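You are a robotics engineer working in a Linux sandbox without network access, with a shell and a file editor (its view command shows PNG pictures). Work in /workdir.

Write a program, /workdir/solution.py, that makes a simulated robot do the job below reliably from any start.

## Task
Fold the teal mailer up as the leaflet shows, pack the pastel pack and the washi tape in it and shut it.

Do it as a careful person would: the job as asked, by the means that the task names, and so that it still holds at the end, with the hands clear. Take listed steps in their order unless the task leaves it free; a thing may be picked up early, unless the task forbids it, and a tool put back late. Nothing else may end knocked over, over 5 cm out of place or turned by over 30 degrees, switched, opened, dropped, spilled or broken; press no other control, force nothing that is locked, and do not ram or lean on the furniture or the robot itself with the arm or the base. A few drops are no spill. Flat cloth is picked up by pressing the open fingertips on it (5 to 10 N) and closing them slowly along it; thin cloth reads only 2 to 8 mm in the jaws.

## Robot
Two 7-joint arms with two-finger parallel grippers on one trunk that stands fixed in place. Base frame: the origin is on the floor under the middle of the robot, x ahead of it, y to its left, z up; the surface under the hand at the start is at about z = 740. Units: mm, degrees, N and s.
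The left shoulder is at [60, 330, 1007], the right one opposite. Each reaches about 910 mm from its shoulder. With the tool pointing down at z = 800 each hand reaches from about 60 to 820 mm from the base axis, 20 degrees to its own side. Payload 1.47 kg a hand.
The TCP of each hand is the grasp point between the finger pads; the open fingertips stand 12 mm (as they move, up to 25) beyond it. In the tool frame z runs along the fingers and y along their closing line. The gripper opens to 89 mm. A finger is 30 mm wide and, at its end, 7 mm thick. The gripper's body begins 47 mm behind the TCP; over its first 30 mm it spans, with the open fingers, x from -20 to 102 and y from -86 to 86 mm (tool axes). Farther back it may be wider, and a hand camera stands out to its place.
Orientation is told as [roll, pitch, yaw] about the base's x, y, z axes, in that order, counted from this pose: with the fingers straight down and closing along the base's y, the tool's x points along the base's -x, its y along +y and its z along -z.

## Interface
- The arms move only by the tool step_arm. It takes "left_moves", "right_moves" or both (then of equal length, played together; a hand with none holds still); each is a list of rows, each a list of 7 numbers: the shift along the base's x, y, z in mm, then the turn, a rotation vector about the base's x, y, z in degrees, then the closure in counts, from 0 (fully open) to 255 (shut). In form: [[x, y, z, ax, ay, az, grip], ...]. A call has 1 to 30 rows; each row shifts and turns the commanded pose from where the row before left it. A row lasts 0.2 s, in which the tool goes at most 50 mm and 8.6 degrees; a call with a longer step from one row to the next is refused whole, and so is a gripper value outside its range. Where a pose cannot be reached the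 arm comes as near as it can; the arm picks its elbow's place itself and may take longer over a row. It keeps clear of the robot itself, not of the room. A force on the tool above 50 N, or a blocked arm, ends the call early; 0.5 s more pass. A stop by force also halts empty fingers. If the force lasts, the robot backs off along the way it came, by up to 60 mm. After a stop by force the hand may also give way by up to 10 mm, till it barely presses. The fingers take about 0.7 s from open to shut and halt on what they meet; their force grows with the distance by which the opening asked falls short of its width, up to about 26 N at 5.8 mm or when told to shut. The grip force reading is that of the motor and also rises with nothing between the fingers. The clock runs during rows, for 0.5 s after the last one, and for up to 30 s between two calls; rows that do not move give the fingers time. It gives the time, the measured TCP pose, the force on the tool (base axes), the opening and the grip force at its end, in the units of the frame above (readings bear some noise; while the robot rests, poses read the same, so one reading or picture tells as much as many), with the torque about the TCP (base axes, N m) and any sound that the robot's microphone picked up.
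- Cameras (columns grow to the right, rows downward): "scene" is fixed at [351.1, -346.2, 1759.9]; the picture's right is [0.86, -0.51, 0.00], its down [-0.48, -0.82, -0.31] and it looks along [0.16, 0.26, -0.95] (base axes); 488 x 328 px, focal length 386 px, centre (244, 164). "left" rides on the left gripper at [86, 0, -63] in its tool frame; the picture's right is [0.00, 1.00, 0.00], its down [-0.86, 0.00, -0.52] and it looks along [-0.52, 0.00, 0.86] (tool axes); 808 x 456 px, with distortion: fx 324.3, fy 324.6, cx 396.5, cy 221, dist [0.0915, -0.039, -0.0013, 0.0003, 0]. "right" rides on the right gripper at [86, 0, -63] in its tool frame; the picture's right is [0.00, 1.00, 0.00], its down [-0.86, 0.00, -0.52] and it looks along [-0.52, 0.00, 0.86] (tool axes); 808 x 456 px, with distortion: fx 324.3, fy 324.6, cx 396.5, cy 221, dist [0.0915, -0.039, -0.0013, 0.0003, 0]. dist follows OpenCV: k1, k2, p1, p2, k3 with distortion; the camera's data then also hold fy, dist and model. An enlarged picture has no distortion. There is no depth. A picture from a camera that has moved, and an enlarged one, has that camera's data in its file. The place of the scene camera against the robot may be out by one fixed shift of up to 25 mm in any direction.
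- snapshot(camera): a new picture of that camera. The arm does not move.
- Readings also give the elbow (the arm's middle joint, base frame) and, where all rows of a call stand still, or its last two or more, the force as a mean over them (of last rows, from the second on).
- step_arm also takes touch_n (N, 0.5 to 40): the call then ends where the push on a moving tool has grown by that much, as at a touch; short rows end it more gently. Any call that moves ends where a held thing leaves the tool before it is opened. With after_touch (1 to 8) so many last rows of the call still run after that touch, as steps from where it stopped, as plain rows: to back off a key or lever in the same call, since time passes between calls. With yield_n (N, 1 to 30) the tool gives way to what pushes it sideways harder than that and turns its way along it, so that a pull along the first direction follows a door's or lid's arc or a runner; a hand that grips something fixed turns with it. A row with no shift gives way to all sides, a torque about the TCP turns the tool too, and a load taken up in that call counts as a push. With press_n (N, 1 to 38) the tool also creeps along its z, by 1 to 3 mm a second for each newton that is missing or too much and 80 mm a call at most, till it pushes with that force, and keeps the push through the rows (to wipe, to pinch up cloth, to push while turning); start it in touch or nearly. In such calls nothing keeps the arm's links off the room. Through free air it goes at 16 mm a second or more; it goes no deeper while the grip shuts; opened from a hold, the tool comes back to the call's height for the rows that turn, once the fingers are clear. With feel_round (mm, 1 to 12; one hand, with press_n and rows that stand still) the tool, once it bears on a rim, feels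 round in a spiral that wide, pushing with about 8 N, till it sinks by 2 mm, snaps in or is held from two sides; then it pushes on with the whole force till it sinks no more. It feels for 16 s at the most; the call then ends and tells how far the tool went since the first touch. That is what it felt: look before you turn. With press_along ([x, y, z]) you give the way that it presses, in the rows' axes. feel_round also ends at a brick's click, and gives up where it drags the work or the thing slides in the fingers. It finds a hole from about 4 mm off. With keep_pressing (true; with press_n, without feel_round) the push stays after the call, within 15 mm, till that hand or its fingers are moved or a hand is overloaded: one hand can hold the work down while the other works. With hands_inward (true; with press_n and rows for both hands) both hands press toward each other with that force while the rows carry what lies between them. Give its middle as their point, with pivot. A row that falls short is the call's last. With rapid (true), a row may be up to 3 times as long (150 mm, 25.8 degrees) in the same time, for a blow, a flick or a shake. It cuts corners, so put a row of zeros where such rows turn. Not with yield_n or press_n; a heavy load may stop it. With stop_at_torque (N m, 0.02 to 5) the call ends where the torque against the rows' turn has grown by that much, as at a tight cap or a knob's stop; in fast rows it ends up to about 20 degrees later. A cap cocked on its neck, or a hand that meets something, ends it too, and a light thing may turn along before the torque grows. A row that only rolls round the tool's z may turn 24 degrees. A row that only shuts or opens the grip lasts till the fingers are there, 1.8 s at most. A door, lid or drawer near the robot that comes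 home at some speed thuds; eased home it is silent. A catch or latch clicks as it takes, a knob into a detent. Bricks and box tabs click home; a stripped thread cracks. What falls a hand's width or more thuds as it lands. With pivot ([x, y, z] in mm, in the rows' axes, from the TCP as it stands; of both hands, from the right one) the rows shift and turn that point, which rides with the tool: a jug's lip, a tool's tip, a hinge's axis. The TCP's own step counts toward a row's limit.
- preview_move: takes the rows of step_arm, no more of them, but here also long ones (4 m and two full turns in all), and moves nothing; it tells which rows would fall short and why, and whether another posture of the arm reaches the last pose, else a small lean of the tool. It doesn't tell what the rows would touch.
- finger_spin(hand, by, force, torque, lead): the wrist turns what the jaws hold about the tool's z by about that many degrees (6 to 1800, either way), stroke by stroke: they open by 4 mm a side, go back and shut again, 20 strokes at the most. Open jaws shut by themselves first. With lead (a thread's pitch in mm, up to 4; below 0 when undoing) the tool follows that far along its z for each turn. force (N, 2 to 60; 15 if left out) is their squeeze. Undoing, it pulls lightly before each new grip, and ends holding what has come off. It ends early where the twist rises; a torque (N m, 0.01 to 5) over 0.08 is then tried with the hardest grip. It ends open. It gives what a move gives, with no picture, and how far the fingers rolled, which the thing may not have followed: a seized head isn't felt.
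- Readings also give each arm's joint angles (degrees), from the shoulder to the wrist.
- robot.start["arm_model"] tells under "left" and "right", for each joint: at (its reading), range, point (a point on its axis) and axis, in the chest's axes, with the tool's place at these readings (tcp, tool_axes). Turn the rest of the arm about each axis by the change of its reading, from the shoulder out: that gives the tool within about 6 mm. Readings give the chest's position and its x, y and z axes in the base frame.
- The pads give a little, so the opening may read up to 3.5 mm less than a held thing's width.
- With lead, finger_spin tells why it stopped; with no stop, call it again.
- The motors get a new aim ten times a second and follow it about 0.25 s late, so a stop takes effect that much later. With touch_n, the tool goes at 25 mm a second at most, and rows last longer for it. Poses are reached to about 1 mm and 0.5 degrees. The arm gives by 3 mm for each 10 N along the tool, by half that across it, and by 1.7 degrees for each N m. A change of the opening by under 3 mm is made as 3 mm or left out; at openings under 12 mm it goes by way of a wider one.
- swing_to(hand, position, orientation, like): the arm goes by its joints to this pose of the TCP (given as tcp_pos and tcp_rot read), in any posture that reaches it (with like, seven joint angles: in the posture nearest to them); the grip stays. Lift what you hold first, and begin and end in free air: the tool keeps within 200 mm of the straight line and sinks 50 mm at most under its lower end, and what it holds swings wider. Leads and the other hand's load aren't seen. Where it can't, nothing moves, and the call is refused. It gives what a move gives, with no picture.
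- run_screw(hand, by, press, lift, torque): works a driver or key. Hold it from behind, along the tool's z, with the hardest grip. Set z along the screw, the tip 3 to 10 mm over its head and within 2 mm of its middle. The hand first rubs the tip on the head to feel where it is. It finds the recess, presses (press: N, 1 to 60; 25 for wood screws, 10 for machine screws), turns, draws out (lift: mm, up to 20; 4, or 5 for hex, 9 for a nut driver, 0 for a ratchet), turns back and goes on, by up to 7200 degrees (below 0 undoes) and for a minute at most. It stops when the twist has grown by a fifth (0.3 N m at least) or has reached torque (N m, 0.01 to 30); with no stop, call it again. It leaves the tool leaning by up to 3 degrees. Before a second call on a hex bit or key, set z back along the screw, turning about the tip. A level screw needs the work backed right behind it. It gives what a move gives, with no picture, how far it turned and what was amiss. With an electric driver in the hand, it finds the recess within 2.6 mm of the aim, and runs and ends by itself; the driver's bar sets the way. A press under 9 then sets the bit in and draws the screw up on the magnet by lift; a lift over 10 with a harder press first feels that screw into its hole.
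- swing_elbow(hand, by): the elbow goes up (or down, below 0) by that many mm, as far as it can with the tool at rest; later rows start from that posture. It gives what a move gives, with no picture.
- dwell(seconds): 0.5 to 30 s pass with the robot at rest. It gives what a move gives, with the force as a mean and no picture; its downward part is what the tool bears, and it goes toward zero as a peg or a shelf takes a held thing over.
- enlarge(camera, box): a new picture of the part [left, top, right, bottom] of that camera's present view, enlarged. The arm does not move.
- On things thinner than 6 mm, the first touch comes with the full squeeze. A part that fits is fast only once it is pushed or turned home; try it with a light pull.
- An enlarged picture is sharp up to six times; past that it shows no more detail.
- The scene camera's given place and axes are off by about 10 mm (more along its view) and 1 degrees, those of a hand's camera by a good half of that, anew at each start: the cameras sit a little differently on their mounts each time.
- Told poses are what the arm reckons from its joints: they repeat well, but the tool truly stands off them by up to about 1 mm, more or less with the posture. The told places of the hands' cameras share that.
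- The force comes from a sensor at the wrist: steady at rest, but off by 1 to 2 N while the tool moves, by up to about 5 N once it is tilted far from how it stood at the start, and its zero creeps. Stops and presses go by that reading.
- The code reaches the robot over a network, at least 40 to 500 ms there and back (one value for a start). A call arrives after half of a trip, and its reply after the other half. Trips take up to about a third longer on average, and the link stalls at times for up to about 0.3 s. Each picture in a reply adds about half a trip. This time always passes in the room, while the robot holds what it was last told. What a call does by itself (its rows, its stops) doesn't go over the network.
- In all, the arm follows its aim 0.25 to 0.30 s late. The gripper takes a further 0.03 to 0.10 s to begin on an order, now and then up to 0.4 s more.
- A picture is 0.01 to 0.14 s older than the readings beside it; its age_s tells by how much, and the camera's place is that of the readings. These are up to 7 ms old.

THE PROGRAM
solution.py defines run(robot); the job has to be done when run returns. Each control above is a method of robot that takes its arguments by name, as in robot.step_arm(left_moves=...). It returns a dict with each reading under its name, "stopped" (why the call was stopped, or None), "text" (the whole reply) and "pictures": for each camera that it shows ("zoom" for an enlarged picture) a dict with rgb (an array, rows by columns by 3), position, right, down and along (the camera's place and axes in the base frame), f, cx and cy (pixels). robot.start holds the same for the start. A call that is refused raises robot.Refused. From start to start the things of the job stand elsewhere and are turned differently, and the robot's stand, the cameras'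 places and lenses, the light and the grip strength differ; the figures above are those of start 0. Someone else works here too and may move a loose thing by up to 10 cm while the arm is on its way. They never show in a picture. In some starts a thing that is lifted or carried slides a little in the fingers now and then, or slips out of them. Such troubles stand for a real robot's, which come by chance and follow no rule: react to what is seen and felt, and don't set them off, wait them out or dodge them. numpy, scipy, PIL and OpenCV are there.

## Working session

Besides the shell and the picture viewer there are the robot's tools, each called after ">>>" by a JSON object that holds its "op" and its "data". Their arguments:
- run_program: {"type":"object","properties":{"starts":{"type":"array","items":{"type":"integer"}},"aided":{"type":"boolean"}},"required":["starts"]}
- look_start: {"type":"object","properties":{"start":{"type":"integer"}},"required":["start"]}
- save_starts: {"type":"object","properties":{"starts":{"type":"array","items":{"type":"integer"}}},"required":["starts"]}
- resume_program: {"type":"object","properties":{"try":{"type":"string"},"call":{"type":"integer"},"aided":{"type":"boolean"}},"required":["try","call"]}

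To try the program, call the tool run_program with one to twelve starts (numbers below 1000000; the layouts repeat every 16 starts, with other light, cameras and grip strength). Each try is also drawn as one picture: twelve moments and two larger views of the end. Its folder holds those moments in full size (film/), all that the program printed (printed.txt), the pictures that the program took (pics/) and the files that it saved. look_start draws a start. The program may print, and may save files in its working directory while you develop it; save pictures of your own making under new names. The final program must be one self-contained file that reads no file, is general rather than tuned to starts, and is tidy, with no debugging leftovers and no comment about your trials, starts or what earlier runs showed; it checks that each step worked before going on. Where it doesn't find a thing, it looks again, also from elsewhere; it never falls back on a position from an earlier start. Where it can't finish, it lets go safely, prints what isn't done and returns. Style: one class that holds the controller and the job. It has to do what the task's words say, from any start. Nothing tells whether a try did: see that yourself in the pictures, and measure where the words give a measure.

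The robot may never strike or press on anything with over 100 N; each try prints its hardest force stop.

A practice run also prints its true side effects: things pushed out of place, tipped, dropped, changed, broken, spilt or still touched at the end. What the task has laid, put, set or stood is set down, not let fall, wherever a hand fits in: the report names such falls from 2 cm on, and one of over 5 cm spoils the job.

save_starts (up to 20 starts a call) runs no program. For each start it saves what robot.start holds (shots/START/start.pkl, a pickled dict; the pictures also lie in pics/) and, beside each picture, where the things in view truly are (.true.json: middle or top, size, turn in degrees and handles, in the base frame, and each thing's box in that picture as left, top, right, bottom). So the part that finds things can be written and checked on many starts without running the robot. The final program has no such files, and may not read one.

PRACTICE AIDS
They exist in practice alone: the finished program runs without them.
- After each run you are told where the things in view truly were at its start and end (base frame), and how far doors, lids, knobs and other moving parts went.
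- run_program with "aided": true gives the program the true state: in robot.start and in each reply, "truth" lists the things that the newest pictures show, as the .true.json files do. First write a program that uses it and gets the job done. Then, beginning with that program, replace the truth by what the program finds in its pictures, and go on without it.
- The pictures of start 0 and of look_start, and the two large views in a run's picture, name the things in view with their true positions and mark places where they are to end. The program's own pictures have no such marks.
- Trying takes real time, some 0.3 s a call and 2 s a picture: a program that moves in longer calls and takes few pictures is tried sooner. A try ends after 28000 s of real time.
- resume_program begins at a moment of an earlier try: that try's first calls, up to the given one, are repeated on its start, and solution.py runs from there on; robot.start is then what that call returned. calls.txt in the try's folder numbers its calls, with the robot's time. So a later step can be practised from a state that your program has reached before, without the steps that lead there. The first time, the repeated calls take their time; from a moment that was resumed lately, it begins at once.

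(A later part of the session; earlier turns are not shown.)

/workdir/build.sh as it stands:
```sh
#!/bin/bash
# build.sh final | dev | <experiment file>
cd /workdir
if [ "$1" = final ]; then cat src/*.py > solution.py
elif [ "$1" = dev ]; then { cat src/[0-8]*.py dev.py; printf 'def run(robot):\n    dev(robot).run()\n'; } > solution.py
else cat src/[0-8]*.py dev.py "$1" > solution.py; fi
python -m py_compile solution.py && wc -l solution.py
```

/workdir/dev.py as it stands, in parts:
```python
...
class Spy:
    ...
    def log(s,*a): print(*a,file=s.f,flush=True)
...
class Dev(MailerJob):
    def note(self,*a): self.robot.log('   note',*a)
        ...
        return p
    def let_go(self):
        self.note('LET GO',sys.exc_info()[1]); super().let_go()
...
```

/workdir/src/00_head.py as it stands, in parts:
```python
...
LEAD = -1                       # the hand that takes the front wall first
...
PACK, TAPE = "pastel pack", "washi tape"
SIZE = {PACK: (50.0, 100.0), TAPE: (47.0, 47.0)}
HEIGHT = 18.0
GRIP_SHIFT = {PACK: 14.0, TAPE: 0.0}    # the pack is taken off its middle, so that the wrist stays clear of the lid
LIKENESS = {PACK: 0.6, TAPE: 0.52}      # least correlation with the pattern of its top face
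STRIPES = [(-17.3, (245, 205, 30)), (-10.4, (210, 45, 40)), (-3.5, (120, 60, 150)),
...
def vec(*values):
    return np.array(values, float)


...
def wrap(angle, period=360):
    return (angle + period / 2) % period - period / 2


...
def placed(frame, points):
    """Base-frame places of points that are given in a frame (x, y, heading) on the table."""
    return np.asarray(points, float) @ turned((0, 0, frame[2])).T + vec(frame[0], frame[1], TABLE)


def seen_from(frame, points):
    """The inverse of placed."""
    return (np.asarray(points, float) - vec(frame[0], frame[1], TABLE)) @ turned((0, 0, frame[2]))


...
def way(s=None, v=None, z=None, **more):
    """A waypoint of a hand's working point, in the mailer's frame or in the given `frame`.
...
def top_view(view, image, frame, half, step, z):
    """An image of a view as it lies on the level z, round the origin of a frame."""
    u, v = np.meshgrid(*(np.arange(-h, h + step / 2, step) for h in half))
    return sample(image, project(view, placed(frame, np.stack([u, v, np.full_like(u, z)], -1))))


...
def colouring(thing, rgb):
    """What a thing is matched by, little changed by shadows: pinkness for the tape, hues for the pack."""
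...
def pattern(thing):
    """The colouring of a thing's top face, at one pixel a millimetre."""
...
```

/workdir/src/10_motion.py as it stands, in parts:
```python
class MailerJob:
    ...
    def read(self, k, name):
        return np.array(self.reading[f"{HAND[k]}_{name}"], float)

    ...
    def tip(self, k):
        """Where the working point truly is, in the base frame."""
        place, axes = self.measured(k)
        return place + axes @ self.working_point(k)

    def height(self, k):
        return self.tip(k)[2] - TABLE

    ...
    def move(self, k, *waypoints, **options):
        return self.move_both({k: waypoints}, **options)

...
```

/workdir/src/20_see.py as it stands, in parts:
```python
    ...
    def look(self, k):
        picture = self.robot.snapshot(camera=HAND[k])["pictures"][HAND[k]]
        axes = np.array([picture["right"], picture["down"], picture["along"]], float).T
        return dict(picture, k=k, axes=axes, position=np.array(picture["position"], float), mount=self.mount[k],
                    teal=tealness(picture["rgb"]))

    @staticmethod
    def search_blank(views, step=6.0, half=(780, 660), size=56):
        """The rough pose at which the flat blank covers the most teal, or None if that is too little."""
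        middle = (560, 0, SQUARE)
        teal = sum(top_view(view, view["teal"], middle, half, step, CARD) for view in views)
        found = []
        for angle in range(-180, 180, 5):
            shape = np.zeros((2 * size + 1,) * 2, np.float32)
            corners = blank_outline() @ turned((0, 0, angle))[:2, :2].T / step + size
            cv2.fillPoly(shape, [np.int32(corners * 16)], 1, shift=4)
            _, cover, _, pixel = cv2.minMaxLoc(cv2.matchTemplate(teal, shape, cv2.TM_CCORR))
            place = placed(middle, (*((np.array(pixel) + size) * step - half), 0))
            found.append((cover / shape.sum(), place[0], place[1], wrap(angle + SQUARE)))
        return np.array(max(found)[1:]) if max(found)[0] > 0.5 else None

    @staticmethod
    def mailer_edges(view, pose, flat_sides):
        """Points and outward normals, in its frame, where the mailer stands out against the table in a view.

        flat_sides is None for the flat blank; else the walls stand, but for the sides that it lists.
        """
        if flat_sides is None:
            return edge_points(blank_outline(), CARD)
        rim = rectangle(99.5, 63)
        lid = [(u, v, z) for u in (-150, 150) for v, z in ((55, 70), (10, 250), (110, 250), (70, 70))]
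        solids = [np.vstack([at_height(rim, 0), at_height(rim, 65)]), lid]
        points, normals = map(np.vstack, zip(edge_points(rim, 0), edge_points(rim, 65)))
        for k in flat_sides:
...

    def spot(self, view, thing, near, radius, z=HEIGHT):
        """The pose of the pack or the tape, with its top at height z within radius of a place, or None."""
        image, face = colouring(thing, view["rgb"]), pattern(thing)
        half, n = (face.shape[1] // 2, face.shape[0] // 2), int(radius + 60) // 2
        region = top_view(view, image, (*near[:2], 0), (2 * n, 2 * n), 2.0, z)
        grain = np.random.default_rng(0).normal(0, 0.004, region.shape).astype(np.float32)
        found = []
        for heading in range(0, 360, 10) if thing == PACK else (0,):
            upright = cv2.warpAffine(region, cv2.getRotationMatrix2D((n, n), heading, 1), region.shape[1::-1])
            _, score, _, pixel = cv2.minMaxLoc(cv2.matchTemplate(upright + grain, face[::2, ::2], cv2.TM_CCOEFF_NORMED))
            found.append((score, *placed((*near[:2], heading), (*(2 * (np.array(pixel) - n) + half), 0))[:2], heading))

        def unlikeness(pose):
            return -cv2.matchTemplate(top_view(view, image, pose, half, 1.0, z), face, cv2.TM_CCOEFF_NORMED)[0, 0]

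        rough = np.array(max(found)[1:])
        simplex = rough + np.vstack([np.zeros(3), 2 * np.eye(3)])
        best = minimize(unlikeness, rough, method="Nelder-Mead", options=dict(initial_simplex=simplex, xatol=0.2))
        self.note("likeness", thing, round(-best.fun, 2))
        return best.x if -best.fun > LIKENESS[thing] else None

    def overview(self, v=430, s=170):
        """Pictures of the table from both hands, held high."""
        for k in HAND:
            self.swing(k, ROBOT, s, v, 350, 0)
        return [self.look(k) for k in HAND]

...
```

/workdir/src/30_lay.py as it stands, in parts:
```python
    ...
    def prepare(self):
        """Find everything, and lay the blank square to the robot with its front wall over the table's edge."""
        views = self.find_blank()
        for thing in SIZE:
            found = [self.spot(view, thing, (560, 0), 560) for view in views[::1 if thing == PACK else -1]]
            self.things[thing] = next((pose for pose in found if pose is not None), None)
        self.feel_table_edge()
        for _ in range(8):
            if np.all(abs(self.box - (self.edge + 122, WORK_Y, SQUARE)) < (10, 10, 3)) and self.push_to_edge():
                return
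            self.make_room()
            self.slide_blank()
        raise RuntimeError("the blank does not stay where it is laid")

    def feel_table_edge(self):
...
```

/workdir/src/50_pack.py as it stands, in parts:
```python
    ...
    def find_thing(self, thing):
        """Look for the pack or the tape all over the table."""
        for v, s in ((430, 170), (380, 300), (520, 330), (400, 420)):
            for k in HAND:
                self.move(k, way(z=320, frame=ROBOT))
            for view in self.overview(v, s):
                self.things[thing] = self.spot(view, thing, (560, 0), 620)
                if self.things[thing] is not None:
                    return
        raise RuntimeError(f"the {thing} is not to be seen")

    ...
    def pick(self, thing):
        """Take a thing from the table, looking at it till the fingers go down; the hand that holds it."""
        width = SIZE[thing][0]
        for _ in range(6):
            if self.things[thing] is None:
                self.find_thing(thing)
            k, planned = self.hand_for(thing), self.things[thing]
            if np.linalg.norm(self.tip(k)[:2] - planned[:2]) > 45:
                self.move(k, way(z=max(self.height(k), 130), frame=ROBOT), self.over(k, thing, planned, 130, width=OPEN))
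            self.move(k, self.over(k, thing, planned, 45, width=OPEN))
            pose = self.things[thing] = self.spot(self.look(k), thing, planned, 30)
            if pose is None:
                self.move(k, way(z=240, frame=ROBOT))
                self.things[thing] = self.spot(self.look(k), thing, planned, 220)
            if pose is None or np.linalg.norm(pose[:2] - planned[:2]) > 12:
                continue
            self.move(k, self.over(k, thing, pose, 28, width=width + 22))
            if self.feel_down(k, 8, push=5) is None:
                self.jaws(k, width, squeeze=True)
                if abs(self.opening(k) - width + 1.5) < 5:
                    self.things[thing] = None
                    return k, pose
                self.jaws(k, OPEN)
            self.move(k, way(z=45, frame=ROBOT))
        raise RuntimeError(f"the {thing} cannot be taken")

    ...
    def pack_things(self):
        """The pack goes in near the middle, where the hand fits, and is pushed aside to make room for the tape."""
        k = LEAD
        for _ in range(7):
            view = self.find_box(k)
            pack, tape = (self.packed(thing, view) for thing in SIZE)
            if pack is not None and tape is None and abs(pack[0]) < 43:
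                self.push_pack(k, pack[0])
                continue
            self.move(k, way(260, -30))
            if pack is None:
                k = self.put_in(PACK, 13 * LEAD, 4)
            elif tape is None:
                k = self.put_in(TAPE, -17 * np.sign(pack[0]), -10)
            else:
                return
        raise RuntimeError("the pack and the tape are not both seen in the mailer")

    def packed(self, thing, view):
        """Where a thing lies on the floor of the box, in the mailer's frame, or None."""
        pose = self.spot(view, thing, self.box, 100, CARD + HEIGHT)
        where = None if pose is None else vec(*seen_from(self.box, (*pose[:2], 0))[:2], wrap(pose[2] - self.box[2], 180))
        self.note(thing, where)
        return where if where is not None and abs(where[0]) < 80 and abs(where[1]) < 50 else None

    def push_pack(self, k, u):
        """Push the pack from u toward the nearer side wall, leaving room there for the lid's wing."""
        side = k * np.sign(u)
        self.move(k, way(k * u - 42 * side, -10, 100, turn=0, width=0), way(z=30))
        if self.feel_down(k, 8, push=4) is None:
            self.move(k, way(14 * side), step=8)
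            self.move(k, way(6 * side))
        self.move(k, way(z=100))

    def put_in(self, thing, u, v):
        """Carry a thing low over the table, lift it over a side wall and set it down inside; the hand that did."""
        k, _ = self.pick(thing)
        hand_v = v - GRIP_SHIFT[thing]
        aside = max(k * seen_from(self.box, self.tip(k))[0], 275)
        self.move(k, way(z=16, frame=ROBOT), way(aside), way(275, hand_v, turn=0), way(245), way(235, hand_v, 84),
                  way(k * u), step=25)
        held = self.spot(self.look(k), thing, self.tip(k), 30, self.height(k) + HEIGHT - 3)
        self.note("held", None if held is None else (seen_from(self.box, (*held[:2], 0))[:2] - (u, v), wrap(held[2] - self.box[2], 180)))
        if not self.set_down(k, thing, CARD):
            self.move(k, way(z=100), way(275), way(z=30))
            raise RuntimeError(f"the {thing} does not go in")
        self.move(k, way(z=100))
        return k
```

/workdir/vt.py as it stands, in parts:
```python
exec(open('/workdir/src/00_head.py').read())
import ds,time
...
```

```bash
cd /workdir && python - <<'EOF'
def sub(f,a,b):
    s=open(f).read(); assert s.count(a)==1,(f,a,s.count(a)); open(f,'w').write(s.replace(a,b))
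f='src/20_see.py'
s=open(f).read()
i=s.index('    def spot(self'); e=s.index('    def overview')
s=s[:i]+'''    @staticmethod
    def match(view, thing, near, radius, z):
        """The likeness and the pose of what looks most like a thing's top at height z, within radius of a place."""
        image, face = colouring(thing, view["rgb"]), pattern(thing)
        half, n = (face.shape[1] // 2, face.shape[0] // 2), int(radius + 60) // 2
        region = top_view(view, image, (*near[:2], 0), (2 * n, 2 * n), 2.0, z)
        grain = np.random.default_rng(0).normal(0, 0.004, region.shape).astype(np.float32)
        found = []
        for heading in range(0, 360, 10) if thing == PACK else (0,):
            upright = cv2.warpAffine(region, cv2.getRotationMatrix2D((n, n), heading, 1), region.shape[1::-1])
            _, score, _, pixel = cv2.minMaxLoc(cv2.matchTemplate(upright + grain, face[::2, ::2], cv2.TM_CCOEFF_NORMED))
            found.append((score, *placed((*near[:2], heading), (*(2 * (np.array(pixel) - n) + half), 0))[:2], heading))

        def unlikeness(pose):
            return -cv2.matchTemplate(top_view(view, image, pose, half, 1.0, z), face, cv2.TM_CCOEFF_NORMED)[0, 0]

        rough = np.array(max(found)[1:])
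        simplex = rough + np.vstack([np.zeros(3), 2 * np.eye(3)])
        best = minimize(unlikeness, rough, method="Nelder-Mead", options=dict(initial_simplex=simplex, xatol=0.2))
        return -best.fun, *best.x

    def spot(self, views, thing, near=(560, 0), radius=600, z=HEIGHT):
        """The pose of the pack or the tape in the view that shows it best, or None."""
        likeness, *pose = max(self.match(view, thing, near, radius, z) for view in views)
        return vec(*pose) if likeness > LIKENESS else None

'''+s[e:]
open(f,'w').write(s)
sub('src/00_head.py','''LIKENESS = {PACK: 0.6, TAPE: 0.52}      # least correlation with the pattern of its top face''','''LIKENESS = 0.56                         # least correlation with the pattern of a thing's top face''')
f='src/30_lay.py'
sub(f,'''        for thing in SIZE:
            found = [self.spot(view, thing, (560, 0), 560) for view in views[::1 if thing == PACK else -1]]
            self.things[thing] = next((pose for pose in found if pose is not None), None)
        self.feel_table_edge()
''','''        self.things = {thing: self.spot(views, thing) for thing in SIZE}
        if self.edge is None:
            self.feel_table_edge()
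''')
f='src/50_pack.py'
sub(f,'''            for view in self.overview(v, s):
                self.things[thing] = self.spot(view, thing, (560, 0), 620)
                if self.things[thing] is not None:
                    return
''','''            self.things[thing] = self.spot(self.overview(v, s), thing)
            if self.things[thing] is not None:
                return
''')
sub(f,"self.spot(self.look(k), thing, planned, 30)","self.spot([self.look(k)], thing, planned, 30)")
sub(f,"self.spot(self.look(k), thing, planned, 220)","self.spot([self.look(k)], thing, planned, 220)")
sub(f,"self.spot(view, thing, self.box, 100,","self.spot([view], thing, self.box, 100,")
sub(f,'''        held = self.spot(self.look(k), thing, self.tip(k), 30, self.height(k) + HEIGHT - 3)
        self.note("held", None if held is None else (seen_from(self.box, (*held[:2], 0))[:2] - (u, v), wrap(held[2] - self.box[2], 180)))
''','''        held = self.spot([self.look(k)], thing, self.tip(k), 30, self.height(k) + HEIGHT - 3)
        if held is not None:
            slid = seen_from(self.box, (*held[:2], 0))[1] - v
            self.note("held", slid)
            if abs(slid) > 5:
                self.move(k, way(v=min(hand_v - slid + 2 * np.sign(slid), 0)))
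''')
sub(f,"self.push_pack(k, pack[0])","self.push_pack(k, *pack[:2])")
sub(f,'''    def push_pack(self, k, u):
        """Push the pack from u toward''','''    def push_pack(self, k, u, v):
        """Push the pack from its place toward''')
sub(f,"way(k * u - 42 * side, -10, 100,","way(k * u - 42 * side, min(v - 4, -2), 100,")
sub(f,"self.put_in(PACK, 13 * LEAD, 4)","self.put_in(PACK, 13 * LEAD, 3)")
sub('dev.py',"    def let_go(self):","""    def match(self,view,thing,*a):
        r=super().match(view,thing,*a); self.note('likeness',thing,round(r[0],2)); return r
    def let_go(self):""")
EOF
cat > nt.sh <<'EOF'
#!/bin/bash
# nt.sh RUN : notes and events of each start of a batch
cd /workdir
for d in runs/$1*; do echo "== $d"; grep "note\|#" $d/log.txt | grep -v "crease\|heard: click" | sed 's/np.int64//; s/np.float64//; s/array//g; s/  */ /g; s/^ note //; s/pastel //g; s/washi //g' | awk '/^likeness/{ if ($3>0.4) printf "%s%s ", substr($2,1,1), $3; next} /^fit/{ if ($2=="None") {print "FITNONE"; next}; sub(/^.*err /,""); print; next} /None$/{next} /^held/{printf "held%.1f ",$2; next} {print}' | cut -c1-260 | tr '\n' ';'; echo; done
EOF
chmod +x nt.sh; ./build.sh dev
```

```text
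1111 solution.py
```

>>> {"op": "run_program", "data": {"starts": [37,40,51,58,59,60,62,63], "aided": true}}

```text
start 37: the program ran to its end; ended at 454 s after 217 calls; force stops 0; side effects: none; picture: runs/059_start37/film.png
truly, at the start (base frame, mm): teal mailer middle [448.0, 30.0, 741.0], turned -101.0 degrees; pastel pack middle [507.0, 359.0, 749.0], turned -175.0 degrees; teal mailer inside top [452.0, 30.0, 743.0], turned -101.0 degrees; washi tape middle [466.0, -290.0, 749.0], turned -58.0 degrees; teal mailer right wall top middle [417.0, -131.0, 741.0], turned to 0.0 degrees (shut 90.0, open 0.0); teal mailer right outer wall middle [424.0, -97.0, 741.0], turned to 0.0 degrees (shut 90.0, open 0.0); teal mailer right inner wall middle [411.0, -165.0, 741.0], turned to 0.0 degrees (shut 90.0, open 0.0); teal mailer right back ear middle [515.0, -107.0, 741.0], turned to 0.0 degrees (shut 90.0, open 0.0); teal mailer right front ear middle [335.0, -72.0, 741.0], turned to -0.0 degrees (shut 90.0, open 0.0); teal mailer right lid wing middle [609.0, -113.0, 741.0], turned to 0.0 degrees (shut 90.0, open 0.0); teal mailer back wall middle [540.0, 13.0, 741.0], turned to -0.0 degrees (shut 90.0, open 0.0); teal mailer left inner wall middle [486.0, 226.0, 741.0], turned to 0.0 degrees (shut 90.0, open 0.0); teal mailer left wall top middle [480.0, 192.0, 741.0], turned to 0.0 degrees (shut 90.0, open 0.0); teal mailer left outer wall middle [473.0, 158.0, 741.0], turned to 0.0 degrees (shut 90.0, open 0.0); teal mailer front wall middle [357.0, 48.0, 741.0], turned to 0.0 degrees (shut 90.0, open 0.0); teal mailer left front ear middle [381.0, 168.0, 741.0], turned to -0.0 degrees (shut 90.0, open 0.0)
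truly, at the end (base frame, mm): teal mailer middle [484.0, -43.0, 741.0], turned -91.0 degrees; pastel pack middle [488.0, 9.0, 752.0], turned 89.0 degrees; teal mailer inside top [488.0, -43.0, 743.0], turned -91.0 degrees; washi tape middle [475.0, -59.0, 752.0], turned -28.0 degrees; teal mailer left wall top middle [486.0, 52.0, 805.0], turned to 86.9 degrees (shut 90.0, open 0.0); teal mailer left lid wing middle [486.0, 44.0, 779.0], turned to 89.1 degrees (shut 90.0, open 0.0); teal mailer left outer wall middle [486.0, 55.0, 773.0], turned to 89.6 degrees (shut 90.0, open 0.0); teal mailer left inner wall middle [486.0, 48.0, 774.0], turned to 92.5 degrees (shut 90.0, open 0.0); teal mailer right wall top middle [483.0, -138.0, 805.0], turned to 86.5 degrees (shut 90.0, open 0.0); teal mailer front wall middle [423.0, -42.0, 773.0], turned to 89.3 degrees (shut 90.0, open 0.0); teal mailer tuck flap middle [426.0, -42.0, 772.0], turned to 88.1 degrees (shut 90.0, open 0.0); teal mailer lid middle [485.0, -43.0, 802.0], turned to 91.5 degrees (shut 90.0, open 0.0); teal mailer right outer wall middle [483.0, -142.0, 773.0], turned to 89.6 degrees (shut 90.0, open 0.0); teal mailer right lid wing middle [484.0, -130.0, 779.0], turned to 91.4 degrees (shut 90.0, open 0.0); teal mailer right inner wall middle [483.0, -134.0, 774.0], turned to 92.9 degrees (shut 90.0, open 0.0); teal mailer back wall middle [546.0, -44.0, 773.0], turned to 90.7 degrees (shut 90.0, open 0.0)
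truly, parts that move: teal mailer right wall top turns from 90 (shut) to 0 (open) degrees: 0 at the start, 0 to 99.6 on the way, 86.5 at the end; teal mailer right outer wall turns from 90 (shut) to 0 (open) degrees: 0 at the start, -1.2 to 90.4 on the way, 89.6 at the end; teal mailer right inner wall turns from 90 (shut) to 0 (open) degrees: 0 at the start, 0 to 108.7 on the way, 92.9 at the end; teal mailer right back ear turns from 90 (shut) to 0 (open) degrees: 0 at the start, 0 to 151.5 on the way, 89.6 at the end; teal mailer right front ear turns from 90 (shut) to 0 (open) degrees: -0 at the start, -0 to 153.4 on the way, 89.5 at the end; teal mailer right lid wing turns from 90 (shut) to 0 (open) degrees: 0 at the start, -0.5 to 159.4 on the way, 91.4 at the end; teal mailer back wall turns from 90 (shut) to 0 (open) degrees: -0 at the start, -0 to 131.1 on the way, 90.7 at the end; teal mailer left inner wall turns from 90 (shut) to 0 (open) degrees: 0 at the start, 0 to 109.6 on the way, 92.5 at the end
The mailer is folded, packed and shut.

start 40: the program ran to its end; ended at 556 s after 230 calls; force stops 0; side effects: none; picture: runs/059_start40/film.png
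truly, at the start (base frame, mm): teal mailer middle [581.0, -122.0, 741.0], turned 50.0 degrees; pastel pack middle [481.0, 243.0, 749.0], turned 53.0 degrees; teal mailer inside top [578.0, -120.0, 743.0], turned 50.0 degrees; washi tape middle [487.0, -418.0, 749.0], turned -66.0 degrees; teal mailer left inner wall middle [455.0, -276.0, 741.0], turned to 0.0 degrees (shut 90.0, open 0.0); teal mailer left wall top middle [476.0, -250.0, 741.0], turned to 0.0 degrees (shut 90.0, open 0.0); teal mailer left back ear middle [433.0, -158.0, 741.0], turned to 0.0 degrees (shut 90.0, open 0.0); teal mailer left outer wall middle [499.0, -223.0, 741.0], turned to 0.0 degrees (shut 90.0, open 0.0); teal mailer tuck flap middle [372.0, 51.0, 741.0], turned to -0.0 degrees (shut 90.0, open 0.0); teal mailer lid middle [439.0, -5.0, 741.0], turned to 0.0 degrees (shut 90.0, open 0.0); teal mailer left lid wing middle [368.0, -89.0, 741.0], turned to 0.0 degrees (shut 90.0, open 0.0); teal mailer right lid wing middle [509.0, 81.0, 741.0], turned to 0.0 degrees (shut 90.0, open 0.0); teal mailer left front ear middle [574.0, -275.0, 741.0], turned to -0.0 degrees (shut 90.0, open 0.0); teal mailer back wall middle [510.0, -63.0, 741.0], turned to -0.0 degrees (shut 90.0, open 0.0); teal mailer right back ear middle [589.0, 30.0, 741.0], turned to 0.0 degrees (shut 90.0, open 0.0); teal mailer front wall middle [653.0, -182.0, 741.0], turned to 0.0 degrees (shut 90.0, open 0.0)
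truly, at the end (base frame, mm): teal mailer middle [482.0, -45.0, 741.0], turned -91.0 degrees; pastel pack middle [488.0, 9.0, 752.0], turned -92.0 degrees; teal mailer inside top [486.0, -45.0, 743.0], turned -91.0 degrees; washi tape middle [473.0, -61.0, 752.0], turned -37.0 degrees; teal mailer left wall top middle [483.0, 51.0, 805.0], turned to 87.0 degrees (shut 90.0, open 0.0); teal mailer left lid wing middle [484.0, 43.0, 779.0], turned to 89.1 degrees (shut 90.0, open 0.0); teal mailer left outer wall middle [483.0, 54.0, 773.0], turned to 89.6 degrees (shut 90.0, open 0.0); teal mailer left inner wall middle [483.0, 47.0, 774.0], turned to 92.3 degrees (shut 90.0, open 0.0); teal mailer right wall top middle [481.0, -140.0, 805.0], turned to 87.7 degrees (shut 90.0, open 0.0); teal mailer front wall middle [420.0, -44.0, 773.0], turned to 89.4 degrees (shut 90.0, open 0.0); teal mailer tuck flap middle [423.0, -44.0, 772.0], turned to 88.2 degrees (shut 90.0, open 0.0); teal mailer lid middle [483.0, -45.0, 802.0], turned to 91.4 degrees (shut 90.0, open 0.0); teal mailer right outer wall middle [481.0, -143.0, 773.0], turned to 89.6 degrees (shut 90.0, open 0.0); teal mailer right lid wing middle [482.0, -131.0, 779.0], turned to 92.6 degrees (shut 90.0, open 0.0); teal mailer right inner wall middle [481.0, -136.0, 774.0], turned to 91.7 degrees (shut 90.0, open 0.0); teal mailer back wall middle [543.0, -45.0, 773.0], turned to 90.8 degrees (shut 90.0, open 0.0)
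truly, parts that move: teal mailer left inner wall turns from 90 (shut) to 0 (open) degrees: 0 at the start, 0 to 109.8 on the way, 92.3 at the end; teal mailer left wall top turns from 90 (shut) to 0 (open) degrees: 0 at the start, 0 to 99 on the way, 87 at the end; teal mailer left back ear turns from 90 (shut) to 0 (open) degrees: 0 at the start, 0 to 149.2 on the way, 89.6 at the end; teal mailer left outer wall turns from 90 (shut) to 0 (open) degrees: 0 at the start, -2.2 to 90.6 on the way, 89.6 at the end; teal mailer tuck flap turns from 90 (shut) to 0 (open) degrees: -0 at the start, -0 to 132 on the way, 88.2 at the end; teal mailer lid turns from 90 (shut) to 0 (open) degrees: 0 at the start, -2.7 to 91.4 on the way, 91.4 at the end; teal mailer left lid wing turns from 90 (shut) to 0 (open) degrees: 0 at the start, -0.4 to 151.7 on the way, 89.1 at the end; teal mailer right lid wing turns from 90 (shut) to 0 (open) degrees: 0 at the start, -0.1 to 160.2 on the way, 92.6 at the end
The mailer is folded, packed and shut.

start 51: the program ran to its end; ended at 617 s after 245 calls; force stops 0; side effects: none; picture: runs/059_start51/film.png
truly, at the start (base frame, mm): teal mailer middle [610.0, 40.0, 741.0], turned 162.0 degrees; pastel pack middle [549.0, 288.0, 749.0], turned -2.0 degrees; teal mailer inside top [609.0, 37.0, 743.0], turned 162.0 degrees; washi tape middle [521.0, -327.0, 749.0], turned -58.0 degrees; teal mailer left lid wing middle [657.0, -170.0, 741.0], turned to 0.0 degrees (shut 90.0, open 0.0); teal mailer tuck flap middle [525.0, -218.0, 741.0], turned to -0.0 degrees (shut 90.0, open 0.0); teal mailer lid middle [552.0, -135.0, 741.0], turned to 0.0 degrees (shut 90.0, open 0.0); teal mailer right inner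 wall middle [421.0, 103.0, 741.0], turned to 0.0 degrees (shut 90.0, open 0.0); teal mailer right wall top middle [453.0, 92.0, 741.0], turned to 0.0 degrees (shut 90.0, open 0.0); teal mailer right front ear middle [522.0, 166.0, 741.0], turned to -0.0 degrees (shut 90.0, open 0.0); teal mailer right outer wall middle [487.0, 81.0, 741.0], turned to 0.0 degrees (shut 90.0, open 0.0); teal mailer left back ear middle [698.0, -85.0, 741.0], turned to 0.0 degrees (shut 90.0, open 0.0); teal mailer back wall middle [581.0, -48.0, 741.0], turned to -0.0 degrees (shut 90.0, open 0.0); teal mailer right lid wing middle [447.0, -101.0, 741.0], turned to 0.0 degrees (shut 90.0, open 0.0); teal mailer right back ear middle [465.0, -8.0, 741.0], turned to 0.0 degrees (shut 90.0, open 0.0); teal mailer front wall middle [639.0, 128.0, 741.0], turned to 0.0 degrees (shut 90.0, open 0.0)
truly, at the end (base frame, mm): teal mailer middle [487.0, -44.0, 741.0], turned -91.0 degrees; pastel pack middle [491.0, 6.0, 752.0], turned -90.0 degrees; teal mailer inside top [491.0, -44.0, 743.0], turned -91.0 degrees; washi tape middle [472.0, -64.0, 752.0], turned -28.0 degrees; teal mailer left wall top middle [488.0, 51.0, 805.0], turned to 88.8 degrees (shut 90.0, open 0.0); teal mailer left lid wing middle [489.0, 44.0, 779.0], turned to 89.1 degrees (shut 90.0, open 0.0); teal mailer left outer wall middle [488.0, 55.0, 773.0], turned to 89.6 degrees (shut 90.0, open 0.0); teal mailer left inner wall middle [488.0, 48.0, 774.0], turned to 90.6 degrees (shut 90.0, open 0.0); teal mailer right wall top middle [486.0, -139.0, 805.0], turned to 81.6 degrees (shut 90.0, open 0.0); teal mailer front wall middle [425.0, -43.0, 773.0], turned to 89.3 degrees (shut 90.0, open 0.0); teal mailer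 tuck flap middle [428.0, -43.0, 772.0], turned to 88.1 degrees (shut 90.0, open 0.0); teal mailer lid middle [488.0, -44.0, 802.0], turned to 91.4 degrees (shut 90.0, open 0.0); teal mailer right outer wall middle [486.0, -142.0, 773.0], turned to 89.6 degrees (shut 90.0, open 0.0); teal mailer right lid wing middle [487.0, -131.0, 779.0], turned to 89.4 degrees (shut 90.0, open 0.0); teal mailer right inner wall middle [486.0, -135.0, 774.0], turned to 97.7 degrees (shut 90.0, open 0.0); teal mailer back wall middle [548.0, -44.0, 773.0], turned to 90.8 degrees (shut 90.0, open 0.0)
truly, parts that move: teal mailer left lid wing turns from 90 (shut) to 0 (open) degrees: 0 at the start, -0.8 to 148.2 on the way, 89.1 at the end; teal mailer tuck flap turns from 90 (shut) to 0 (open) degrees: -0 at the start, -0 to 133.2 on the way, 88.1 at the end; teal mailer lid turns from 90 (shut) to 0 (open) degrees: 0 at the start, -2.6 to 91.4 on the way, 91.4 at the end; teal mailer right inner wall turns from 90 (shut) to 0 (open) degrees: 0 at the start, 0 to 108.9 on the way, 97.7 at the end; teal mailer right wall top turns from 90 (shut) to 0 (open) degrees: 0 at the start, 0 to 99.6 on the way, 81.6 at the end; teal mailer right front ear turns from 90 (shut) to 0 (open) degrees: -0 at the start, -0 to 151.7 on the way, 89.5 at the end; teal mailer right outer wall turns from 90 (shut) to 0 (open) degrees: 0 at the start, -0.7 to 90.4 on the way, 89.6 at the end; teal mailer left back ear turns from 90 (shut) to 0 (open) degrees: 0 at the start, 0 to 151.5 on the way, 89.6 at the end
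The mailer is folded, packed and shut.

start 58: the program ran to its end; ended at 473 s after 217 calls; force stops 0; side effects: none; picture: runs/059_start58/film.png
truly, at the start (base frame, mm): teal mailer middle [541.0, 97.0, 741.0], turned -48.0 degrees; pastel pack middle [514.0, 382.0, 749.0], turned -24.0 degrees; teal mailer inside top [544.0, 100.0, 743.0], turned -48.0 degrees; washi tape middle [545.0, -253.0, 749.0], turned -111.0 degrees; teal mailer right front ear middle [555.0, -55.0, 741.0], turned to -0.0 degrees (shut 90.0, open 0.0); teal mailer front wall middle [472.0, 35.0, 741.0], turned to 0.0 degrees (shut 90.0, open 0.0); teal mailer left inner wall middle [407.0, 245.0, 741.0], turned to 0.0 degrees (shut 90.0, open 0.0); teal mailer left wall top middle [430.0, 220.0, 741.0], turned to 0.0 degrees (shut 90.0, open 0.0); teal mailer right outer wall middle [628.0, 1.0, 741.0], turned to 0.0 degrees (shut 90.0, open 0.0); teal mailer right wall top middle [651.0, -25.0, 741.0], turned to 0.0 degrees (shut 90.0, open 0.0); teal mailer left outer wall middle [453.0, 194.0, 741.0], turned to 0.0 degrees (shut 90.0, open 0.0); teal mailer right inner wall middle [674.0, -50.0, 741.0], turned to 0.0 degrees (shut 90.0, open 0.0); teal mailer left front ear middle [391.0, 127.0, 741.0], turned to -0.0 degrees (shut 90.0, open 0.0); teal mailer left back ear middle [527.0, 250.0, 741.0], turned to 0.0 degrees (shut 90.0, open 0.0); teal mailer left lid wing middle [604.0, 304.0, 741.0], turned to 0.0 degrees (shut 90.0, open 0.0); teal mailer right back ear middle [691.0, 68.0, 741.0], turned to 0.0 degrees (shut 90.0, open 0.0)
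truly, at the end (base frame, mm): teal mailer middle [482.0, -42.0, 741.0], turned -91.0 degrees; pastel pack middle [487.0, 9.0, 752.0], turned -91.0 degrees; teal mailer inside top [486.0, -42.0, 743.0], turned -91.0 degrees; washi tape middle [473.0, -62.0, 752.0], turned -79.0 degrees; teal mailer left wall top middle [483.0, 53.0, 805.0], turned to 87.6 degrees (shut 90.0, open 0.0); teal mailer left lid wing middle [483.0, 45.0, 779.0], turned to 89.1 degrees (shut 90.0, open 0.0); teal mailer left outer wall middle [483.0, 57.0, 773.0], turned to 89.6 degrees (shut 90.0, open 0.0); teal mailer left inner wall middle [483.0, 49.0, 774.0], turned to 91.7 degrees (shut 90.0, open 0.0); teal mailer right wall top middle [481.0, -137.0, 805.0], turned to 86.1 degrees (shut 90.0, open 0.0); teal mailer front wall middle [420.0, -41.0, 773.0], turned to 89.3 degrees (shut 90.0, open 0.0); teal mailer tuck flap middle [423.0, -41.0, 772.0], turned to 88.1 degrees (shut 90.0, open 0.0); teal mailer lid middle [482.0, -42.0, 802.0], turned to 91.5 degrees (shut 90.0, open 0.0); teal mailer right outer wall middle [481.0, -141.0, 773.0], turned to 89.6 degrees (shut 90.0, open 0.0); teal mailer right lid wing middle [482.0, -129.0, 779.0], turned to 90.6 degrees (shut 90.0, open 0.0); teal mailer right inner wall middle [481.0, -133.0, 774.0], turned to 93.2 degrees (shut 90.0, open 0.0); teal mailer back wall middle [543.0, -43.0, 773.0], turned to 90.7 degrees (shut 90.0, open 0.0)
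truly, parts that move: teal mailer right front ear turns from 90 (shut) to 0 (open) degrees: -0 at the start, -0 to 154.2 on the way, 89.5 at the end; teal mailer front wall turns from 90 (shut) to 0 (open) degrees: 0 at the start, -30.8 to 121 on the way, 89.3 at the end; teal mailer left inner wall turns from 90 (shut) to 0 (open) degrees: 0 at the start, 0 to 109.3 on the way, 91.7 at the end; teal mailer left wall top turns from 90 (shut) to 0 (open) degrees: 0 at the start, 0 to 99.3 on the way, 87.6 at the end; teal mailer right outer wall turns from 90 (shut) to 0 (open) degrees: 0 at the start, -0.9 to 90.4 on the way, 89.6 at the end; teal mailer right wall top turns from 90 (shut) to 0 (open) degrees: 0 at the start, 0 to 99.6 on the way, 86.1 at the end; teal mailer left outer wall turns from 90 (shut) to 0 (open) degrees: 0 at the start, -2.7 to 90.5 on the way, 89.6 at the end; teal mailer right inner wall turns from 90 (shut) to 0 (open) degrees: 0 at the start, 0 to 110.4 on the way, 93.2 at the end
The mailer is folded, packed and shut.

start 59: the program ran to its end; ended at 476 s after 231 calls; force stops 0; side effects: none; picture: runs/059_start59/film.png
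truly, at the start (base frame, mm): teal mailer middle [552.0, 21.0, 741.0], turned -25.0 degrees; pastel pack middle [525.0, 309.0, 749.0], turned 105.0 degrees; teal mailer inside top [553.0, 25.0, 743.0], turned -25.0 degrees; washi tape middle [569.0, -293.0, 749.0], turned -125.0 degrees; teal mailer front wall middle [512.0, -63.0, 741.0], turned to 0.0 degrees (shut 90.0, open 0.0); teal mailer left back ear middle [480.0, 156.0, 741.0], turned to 0.0 degrees (shut 90.0, open 0.0); teal mailer left inner wall middle [371.0, 106.0, 741.0], turned to 0.0 degrees (shut 90.0, open 0.0); teal mailer left wall top middle [402.0, 92.0, 741.0], turned to 0.0 degrees (shut 90.0, open 0.0); teal mailer left front ear middle [402.0, -10.0, 741.0], turned to -0.0 degrees (shut 90.0, open 0.0); teal mailer left outer wall middle [434.0, 77.0, 741.0], turned to 0.0 degrees (shut 90.0, open 0.0); teal mailer left lid wing middle [531.0, 236.0, 741.0], turned to 0.0 degrees (shut 90.0, open 0.0); teal mailer right front ear middle [623.0, -114.0, 741.0], turned to -0.0 degrees (shut 90.0, open 0.0); teal mailer back wall middle [591.0, 106.0, 741.0], turned to -0.0 degrees (shut 90.0, open 0.0); teal mailer lid middle [630.0, 188.0, 741.0], turned to 0.0 degrees (shut 90.0, open 0.0); teal mailer right outer wall middle [669.0, -34.0, 741.0], turned to 0.0 degrees (shut 90.0, open 0.0); teal mailer tuck flap middle [668.0, 268.0, 741.0], turned to -0.0 degrees (shut 90.0, open 0.0)
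truly, at the end (base frame, mm): teal mailer middle [485.0, -45.0, 741.0], turned -90.0 degrees; pastel pack middle [486.0, 7.0, 752.0], turned 90.0 degrees; teal mailer inside top [489.0, -45.0, 743.0], turned -90.0 degrees; washi tape middle [471.0, -63.0, 752.0], turned -96.0 degrees; teal mailer left wall top middle [485.0, 50.0, 805.0], turned to 87.4 degrees (shut 90.0, open 0.0); teal mailer left lid wing middle [485.0, 43.0, 779.0], turned to 89.1 degrees (shut 90.0, open 0.0); teal mailer left outer wall middle [485.0, 54.0, 773.0], turned to 89.6 degrees (shut 90.0, open 0.0); teal mailer left inner wall middle [485.0, 47.0, 774.0], turned to 91.9 degrees (shut 90.0, open 0.0); teal mailer right wall top middle [485.0, -140.0, 805.0], turned to 87.2 degrees (shut 90.0, open 0.0); teal mailer front wall middle [423.0, -45.0, 773.0], turned to 89.3 degrees (shut 90.0, open 0.0); teal mailer tuck flap middle [426.0, -45.0, 772.0], turned to 88.3 degrees (shut 90.0, open 0.0); teal mailer lid middle [485.0, -45.0, 802.0], turned to 91.3 degrees (shut 90.0, open 0.0); teal mailer right outer wall middle [485.0, -143.0, 773.0], turned to 89.6 degrees (shut 90.0, open 0.0); teal mailer right lid wing middle [486.0, -132.0, 779.0], turned to 90.0 degrees (shut 90.0, open 0.0); teal mailer right inner wall middle [485.0, -136.0, 774.0], turned to 92.2 degrees (shut 90.0, open 0.0); teal mailer back wall middle [546.0, -45.0, 773.0], turned to 90.9 degrees (shut 90.0, open 0.0)
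truly, parts that move: teal mailer front wall turns from 90 (shut) to 0 (open) degrees: 0 at the start, -31.6 to 121 on the way, 89.3 at the end; teal mailer left back ear turns from 90 (shut) to 0 (open) degrees: 0 at the start, 0 to 146.2 on the way, 89.6 at the end; teal mailer left inner wall turns from 90 (shut) to 0 (open) degrees: 0 at the start, 0 to 109.1 on the way, 91.9 at the end; teal mailer left wall top turns from 90 (shut) to 0 (open) degrees: 0 at the start, 0 to 98.1 on the way, 87.4 at the end; teal mailer left front ear turns from 90 (shut) to 0 (open) degrees: -0 at the start, -0 to 155.2 on the way, 89.5 at the end; teal mailer left outer wall turns from 90 (shut) to 0 (open) degrees: 0 at the start, -2.7 to 90.5 on the way, 89.6 at the end; teal mailer left lid wing turns from 90 (shut) to 0 (open) degrees: 0 at the start, -0.4 to 151.8 on the way, 89.1 at the end; teal mailer right front ear turns from 90 (shut) to 0 (open) degrees: -0 at the start, -0 to 156.7 on the way, 89.5 at the end
The mailer is folded, packed and shut.

start 60: the program ran to its end; ended at 484 s after 227 calls; force stops 0; side effects: none; picture: runs/059_start60/film.png
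truly, at the start (base frame, mm): teal mailer middle [499.0, -70.0, 741.0], turned -113.0 degrees; pastel pack middle [458.0, 292.0, 749.0], turned 122.0 degrees; teal mailer inside top [502.0, -71.0, 743.0], turned -113.0 degrees; washi tape middle [463.0, -376.0, 749.0], turned -82.0 degrees; teal mailer right outer wall middle [449.0, -190.0, 741.0], turned to 0.0 degrees (shut 90.0, open 0.0); teal mailer right wall top middle [435.0, -222.0, 741.0], turned to 0.0 degrees (shut 90.0, open 0.0); teal mailer right inner wall middle [422.0, -254.0, 741.0], turned to 0.0 degrees (shut 90.0, open 0.0); teal mailer right front ear middle [367.0, -148.0, 741.0], turned to -0.0 degrees (shut 90.0, open 0.0); teal mailer right back ear middle [536.0, -218.0, 741.0], turned to 0.0 degrees (shut 90.0, open 0.0); teal mailer left front ear middle [461.0, 78.0, 741.0], turned to -0.0 degrees (shut 90.0, open 0.0); teal mailer front wall middle [413.0, -34.0, 741.0], turned to 0.0 degrees (shut 90.0, open 0.0); teal mailer back wall middle [585.0, -106.0, 741.0], turned to -0.0 degrees (shut 90.0, open 0.0); teal mailer right lid wing middle [627.0, -243.0, 741.0], turned to 0.0 degrees (shut 90.0, open 0.0); teal mailer left outer wall middle [549.0, 50.0, 741.0], turned to 0.0 degrees (shut 90.0, open 0.0); teal mailer left wall top middle [562.0, 82.0, 741.0], turned to 0.0 degrees (shut 90.0, open 0.0); teal mailer left inner wall middle [575.0, 114.0, 741.0], turned to 0.0 degrees (shut 90.0, open 0.0)
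truly, at the end (base frame, mm): teal mailer middle [484.0, -46.0, 741.0], turned -91.0 degrees; pastel pack middle [490.0, 6.0, 752.0], turned -91.0 degrees; teal mailer inside top [488.0, -46.0, 743.0], turned -91.0 degrees; washi tape middle [475.0, -62.0, 752.0], turned -52.0 degrees; teal mailer left wall top middle [485.0, 49.0, 805.0], turned to 87.2 degrees (shut 90.0, open 0.0); teal mailer left lid wing middle [486.0, 41.0, 779.0], turned to 89.1 degrees (shut 90.0, open 0.0); teal mailer left outer wall middle [485.0, 52.0, 773.0], turned to 89.6 degrees (shut 90.0, open 0.0); teal mailer left inner wall middle [485.0, 45.0, 774.0], turned to 92.1 degrees (shut 90.0, open 0.0); teal mailer right wall top middle [483.0, -141.0, 805.0], turned to 87.1 degrees (shut 90.0, open 0.0); teal mailer front wall middle [422.0, -45.0, 773.0], turned to 89.4 degrees (shut 90.0, open 0.0); teal mailer tuck flap middle [425.0, -45.0, 772.0], turned to 88.1 degrees (shut 90.0, open 0.0); teal mailer lid middle [485.0, -46.0, 802.0], turned to 91.5 degrees (shut 90.0, open 0.0); teal mailer right outer wall middle [483.0, -145.0, 773.0], turned to 89.6 degrees (shut 90.0, open 0.0); teal mailer right lid wing middle [484.0, -133.0, 779.0], turned to 90.9 degrees (shut 90.0, open 0.0); teal mailer right inner wall middle [483.0, -137.0, 774.0], turned to 92.3 degrees (shut 90.0, open 0.0); teal mailer back wall middle [545.0, -47.0, 773.0], turned to 90.7 degrees (shut 90.0, open 0.0)
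truly, parts that move: teal mailer right outer wall turns from 90 (shut) to 0 (open) degrees: 0 at the start, -0.9 to 90.4 on the way, 89.6 at the end; teal mailer right wall top turns from 90 (shut) to 0 (open) degrees: 0 at the start, 0 to 99.6 on the way, 87.1 at the end; teal mailer right inner wall turns from 90 (shut) to 0 (open) degrees: 0 at the start, 0 to 108.8 on the way, 92.3 at the end; teal mailer right front ear turns from 90 (shut) to 0 (open) degrees: -0 at the start, -0 to 153.4 on the way, 89.5 at the end; teal mailer right back ear turns from 90 (shut) to 0 (open) degrees: 0 at the start, 0 to 151.7 on the way, 89.6 at the end; teal mailer left front ear turns from 90 (shut) to 0 (open) degrees: -0 at the start, -0 to 156.2 on the way, 89.5 at the end; teal mailer front wall turns from 90 (shut) to 0 (open) degrees: 0 at the start, -32.3 to 120.9 on the way, 89.4 at the end; teal mailer back wall turns from 90 (shut) to 0 (open) degrees: -0 at the start, -0 to 130.2 on the way, 90.7 at the end
Trying again, as stopped in row 14 (left hand): the held thing left the tool; the commanded pose is now the measured one.
The mailer is folded, packed and shut.

start 62: the program ran to its end; ended at 560 s after 218 calls; force stops 0; side effects: none; picture: runs/059_start62/film.png
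truly, at the start (base frame, mm): teal mailer middle [522.0, -58.0, 741.0], turned -70.0 degrees; pastel pack middle [588.0, 185.0, 749.0], turned -158.0 degrees; teal mailer inside top [525.0, -56.0, 743.0], turned -70.0 degrees; washi tape middle [518.0, -456.0, 749.0], turned -70.0 degrees; teal mailer left wall top middle [467.0, 98.0, 741.0], turned to 0.0 degrees (shut 90.0, open 0.0); teal mailer left inner wall middle [455.0, 130.0, 741.0], turned to 0.0 degrees (shut 90.0, open 0.0); teal mailer left outer wall middle [478.0, 65.0, 741.0], turned to 0.0 degrees (shut 90.0, open 0.0); teal mailer left front ear middle [394.0, 27.0, 741.0], turned to -0.0 degrees (shut 90.0, open 0.0); teal mailer left back ear middle [567.0, 88.0, 741.0], turned to 0.0 degrees (shut 90.0, open 0.0); teal mailer right front ear middle [476.0, -204.0, 741.0], turned to -0.0 degrees (shut 90.0, open 0.0); teal mailer front wall middle [434.0, -89.0, 741.0], turned to 0.0 degrees (shut 90.0, open 0.0); teal mailer right outer wall middle [565.0, -180.0, 741.0], turned to 0.0 degrees (shut 90.0, open 0.0); teal mailer back wall middle [609.0, -26.0, 741.0], turned to -0.0 degrees (shut 90.0, open 0.0); teal mailer right wall top middle [577.0, -213.0, 741.0], turned to 0.0 degrees (shut 90.0, open 0.0); teal mailer left lid wing middle [660.0, 108.0, 741.0], turned to 0.0 degrees (shut 90.0, open 0.0); teal mailer right inner wall middle [588.0, -245.0, 741.0], turned to 0.0 degrees (shut 90.0, open 0.0)
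truly, at the end (base frame, mm): teal mailer middle [485.0, -47.0, 741.0], turned -90.0 degrees; pastel pack middle [487.0, 5.0, 752.0], turned 89.0 degrees; teal mailer inside top [489.0, -47.0, 743.0], turned -90.0 degrees; teal mailer left wall top middle [486.0, 48.0, 805.0], turned to 88.6 degrees (shut 90.0, open 0.0); teal mailer left lid wing middle [486.0, 41.0, 779.0], turned to 89.1 degrees (shut 90.0, open 0.0); teal mailer left outer wall middle [486.0, 52.0, 773.0], turned to 89.6 degrees (shut 90.0, open 0.0); teal mailer left inner wall middle [486.0, 45.0, 774.0], turned to 90.7 degrees (shut 90.0, open 0.0); teal mailer right wall top middle [484.0, -142.0, 805.0], turned to 86.4 degrees (shut 90.0, open 0.0); teal mailer front wall middle [423.0, -46.0, 773.0], turned to 89.3 degrees (shut 90.0, open 0.0); teal mailer tuck flap middle [426.0, -46.0, 772.0], turned to 88.3 degrees (shut 90.0, open 0.0); teal mailer lid middle [486.0, -47.0, 802.0], turned to 91.3 degrees (shut 90.0, open 0.0); teal mailer right outer wall middle [484.0, -145.0, 773.0], turned to 89.6 degrees (shut 90.0, open 0.0); teal mailer right lid wing middle [485.0, -134.0, 779.0], turned to 89.4 degrees (shut 90.0, open 0.0); teal mailer right inner wall middle [484.0, -138.0, 774.0], turned to 93.0 degrees (shut 90.0, open 0.0); teal mailer back wall middle [546.0, -47.0, 773.0], turned to 90.9 degrees (shut 90.0, open 0.0)
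truly, parts that move: teal mailer left wall top turns from 90 (shut) to 0 (open) degrees: 0 at the start, 0 to 99.5 on the way, 88.6 at the end; teal mailer left inner wall turns from 90 (shut) to 0 (open) degrees: 0 at the start, 0 to 108.7 on the way, 90.7 at the end; teal mailer left outer wall turns from 90 (shut) to 0 (open) degrees: 0 at the start, -1.7 to 90.6 on the way, 89.6 at the end; teal mailer left front ear turns from 90 (shut) to 0 (open) degrees: -0 at the start, -0 to 158.1 on the way, 89.5 at the end; teal mailer left back ear turns from 90 (shut) to 0 (open) degrees: 0 at the start, 0 to 145.5 on the way, 89.6 at the end; teal mailer right front ear turns from 90 (shut) to 0 (open) degrees: -0 at the start, -0 to 153.4 on the way, 89.5 at the end; teal mailer front wall turns from 90 (shut) to 0 (open) degrees: 0 at the start, -32.6 to 120.9 on the way, 89.3 at the end; teal mailer right outer wall turns from 90 (shut) to 0 (open) degrees: 0 at the start, -1.1 to 90.4 on the way, 89.6 at the end
The mailer is folded, packed and shut.

start 63: the program ran to its end; ended at 530 s after 254 calls; force stops 0; side effects: none; picture: runs/059_start63/film.png
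truly, at the start (base frame, mm): teal mailer middle [588.0, 35.0, 741.0], turned 157.0 degrees; pastel pack middle [541.0, 246.0, 749.0], turned -2.0 degrees; teal mailer inside top [586.0, 31.0, 743.0], turned 157.0 degrees; washi tape middle [465.0, -354.0, 749.0], turned -114.0 degrees; teal mailer right front ear middle [511.0, 167.0, 741.0], turned to -0.0 degrees (shut 90.0, open 0.0); teal mailer right wall top middle [436.0, 100.0, 741.0], turned to 0.0 degrees (shut 90.0, open 0.0); teal mailer right outer wall middle [468.0, 86.0, 741.0], turned to 0.0 degrees (shut 90.0, open 0.0); teal mailer right inner wall middle [405.0, 113.0, 741.0], turned to 0.0 degrees (shut 90.0, open 0.0); teal mailer right lid wing middle [413.0, -92.0, 741.0], turned to 0.0 degrees (shut 90.0, open 0.0); teal mailer lid middle [515.0, -135.0, 741.0], turned to 0.0 degrees (shut 90.0, open 0.0); teal mailer tuck flap middle [480.0, -215.0, 741.0], turned to -0.0 degrees (shut 90.0, open 0.0); teal mailer front wall middle [624.0, 120.0, 741.0], turned to 0.0 degrees (shut 90.0, open 0.0); teal mailer right back ear middle [439.0, -1.0, 741.0], turned to 0.0 degrees (shut 90.0, open 0.0); teal mailer back wall middle [551.0, -51.0, 741.0], turned to -0.0 degrees (shut 90.0, open 0.0); teal mailer left lid wing middle [616.0, -179.0, 741.0], turned to 0.0 degrees (shut 90.0, open 0.0); teal mailer left back ear middle [664.0, -98.0, 741.0], turned to 0.0 degrees (shut 90.0, open 0.0)
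truly, at the end (base frame, mm): teal mailer middle [485.0, -46.0, 741.0], turned -91.0 degrees; pastel pack middle [492.0, 6.0, 752.0], turned -92.0 degrees; teal mailer inside top [489.0, -46.0, 743.0], turned -91.0 degrees; washi tape middle [477.0, -63.0, 752.0], turned -84.0 degrees; teal mailer left wall top middle [487.0, 49.0, 805.0], turned to 88.2 degrees (shut 90.0, open 0.0); teal mailer left lid wing middle [487.0, 41.0, 779.0], turned to 89.1 degrees (shut 90.0, open 0.0); teal mailer left outer wall middle [487.0, 52.0, 773.0], turned to 89.6 degrees (shut 90.0, open 0.0); teal mailer left inner wall middle [487.0, 45.0, 774.0], turned to 91.1 degrees (shut 90.0, open 0.0); teal mailer right wall top middle [482.0, -141.0, 805.0], turned to 87.0 degrees (shut 90.0, open 0.0); teal mailer front wall middle [423.0, -45.0, 773.0], turned to 89.3 degrees (shut 90.0, open 0.0); teal mailer tuck flap middle [426.0, -45.0, 772.0], turned to 88.2 degrees (shut 90.0, open 0.0); teal mailer lid middle [485.0, -46.0, 802.0], turned to 91.3 degrees (shut 90.0, open 0.0); teal mailer right outer wall middle [482.0, -145.0, 773.0], turned to 89.6 degrees (shut 90.0, open 0.0); teal mailer right lid wing middle [483.0, -132.0, 779.0], turned to 92.5 degrees (shut 90.0, open 0.0); teal mailer right inner wall middle [483.0, -137.0, 774.0], turned to 92.3 degrees (shut 90.0, open 0.0); teal mailer back wall middle [546.0, -47.0, 773.0], turned to 90.9 degrees (shut 90.0, open 0.0)
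truly, parts that move: teal mailer right front ear turns from 90 (shut) to 0 (open) degrees: -0 at the start, -0 to 152.5 on the way, 89.5 at the end; teal mailer right wall top turns from 90 (shut) to 0 (open) degrees: 0 at the start, 0 to 99.6 on the way, 87 at the end; teal mailer right outer wall turns from 90 (shut) to 0 (open) degrees: 0 at the start, -1.9 to 90.4 on the way, 89.6 at the end; teal mailer right inner wall turns from 90 (shut) to 0 (open) degrees: 0 at the start, 0 to 109.2 on the way, 92.3 at the end; teal mailer right lid wing turns from 90 (shut) to 0 (open) degrees: 0 at the start, -0.2 to 161.5 on the way, 92.5 at the end; teal mailer lid turns from 90 (shut) to 0 (open) degrees: 0 at the start, -2.1 to 91.3 on the way, 91.3 at the end; teal mailer tuck flap turns from 90 (shut) to 0 (open) degrees: -0 at the start, -0 to 131.9 on the way, 88.2 at the end; teal mailer front wall turns from 90 (shut) to 0 (open) degrees: 0 at the start, -30.7 to 120 on the way, 89.3 at the end
The mailer is folded, packed and shut.
```

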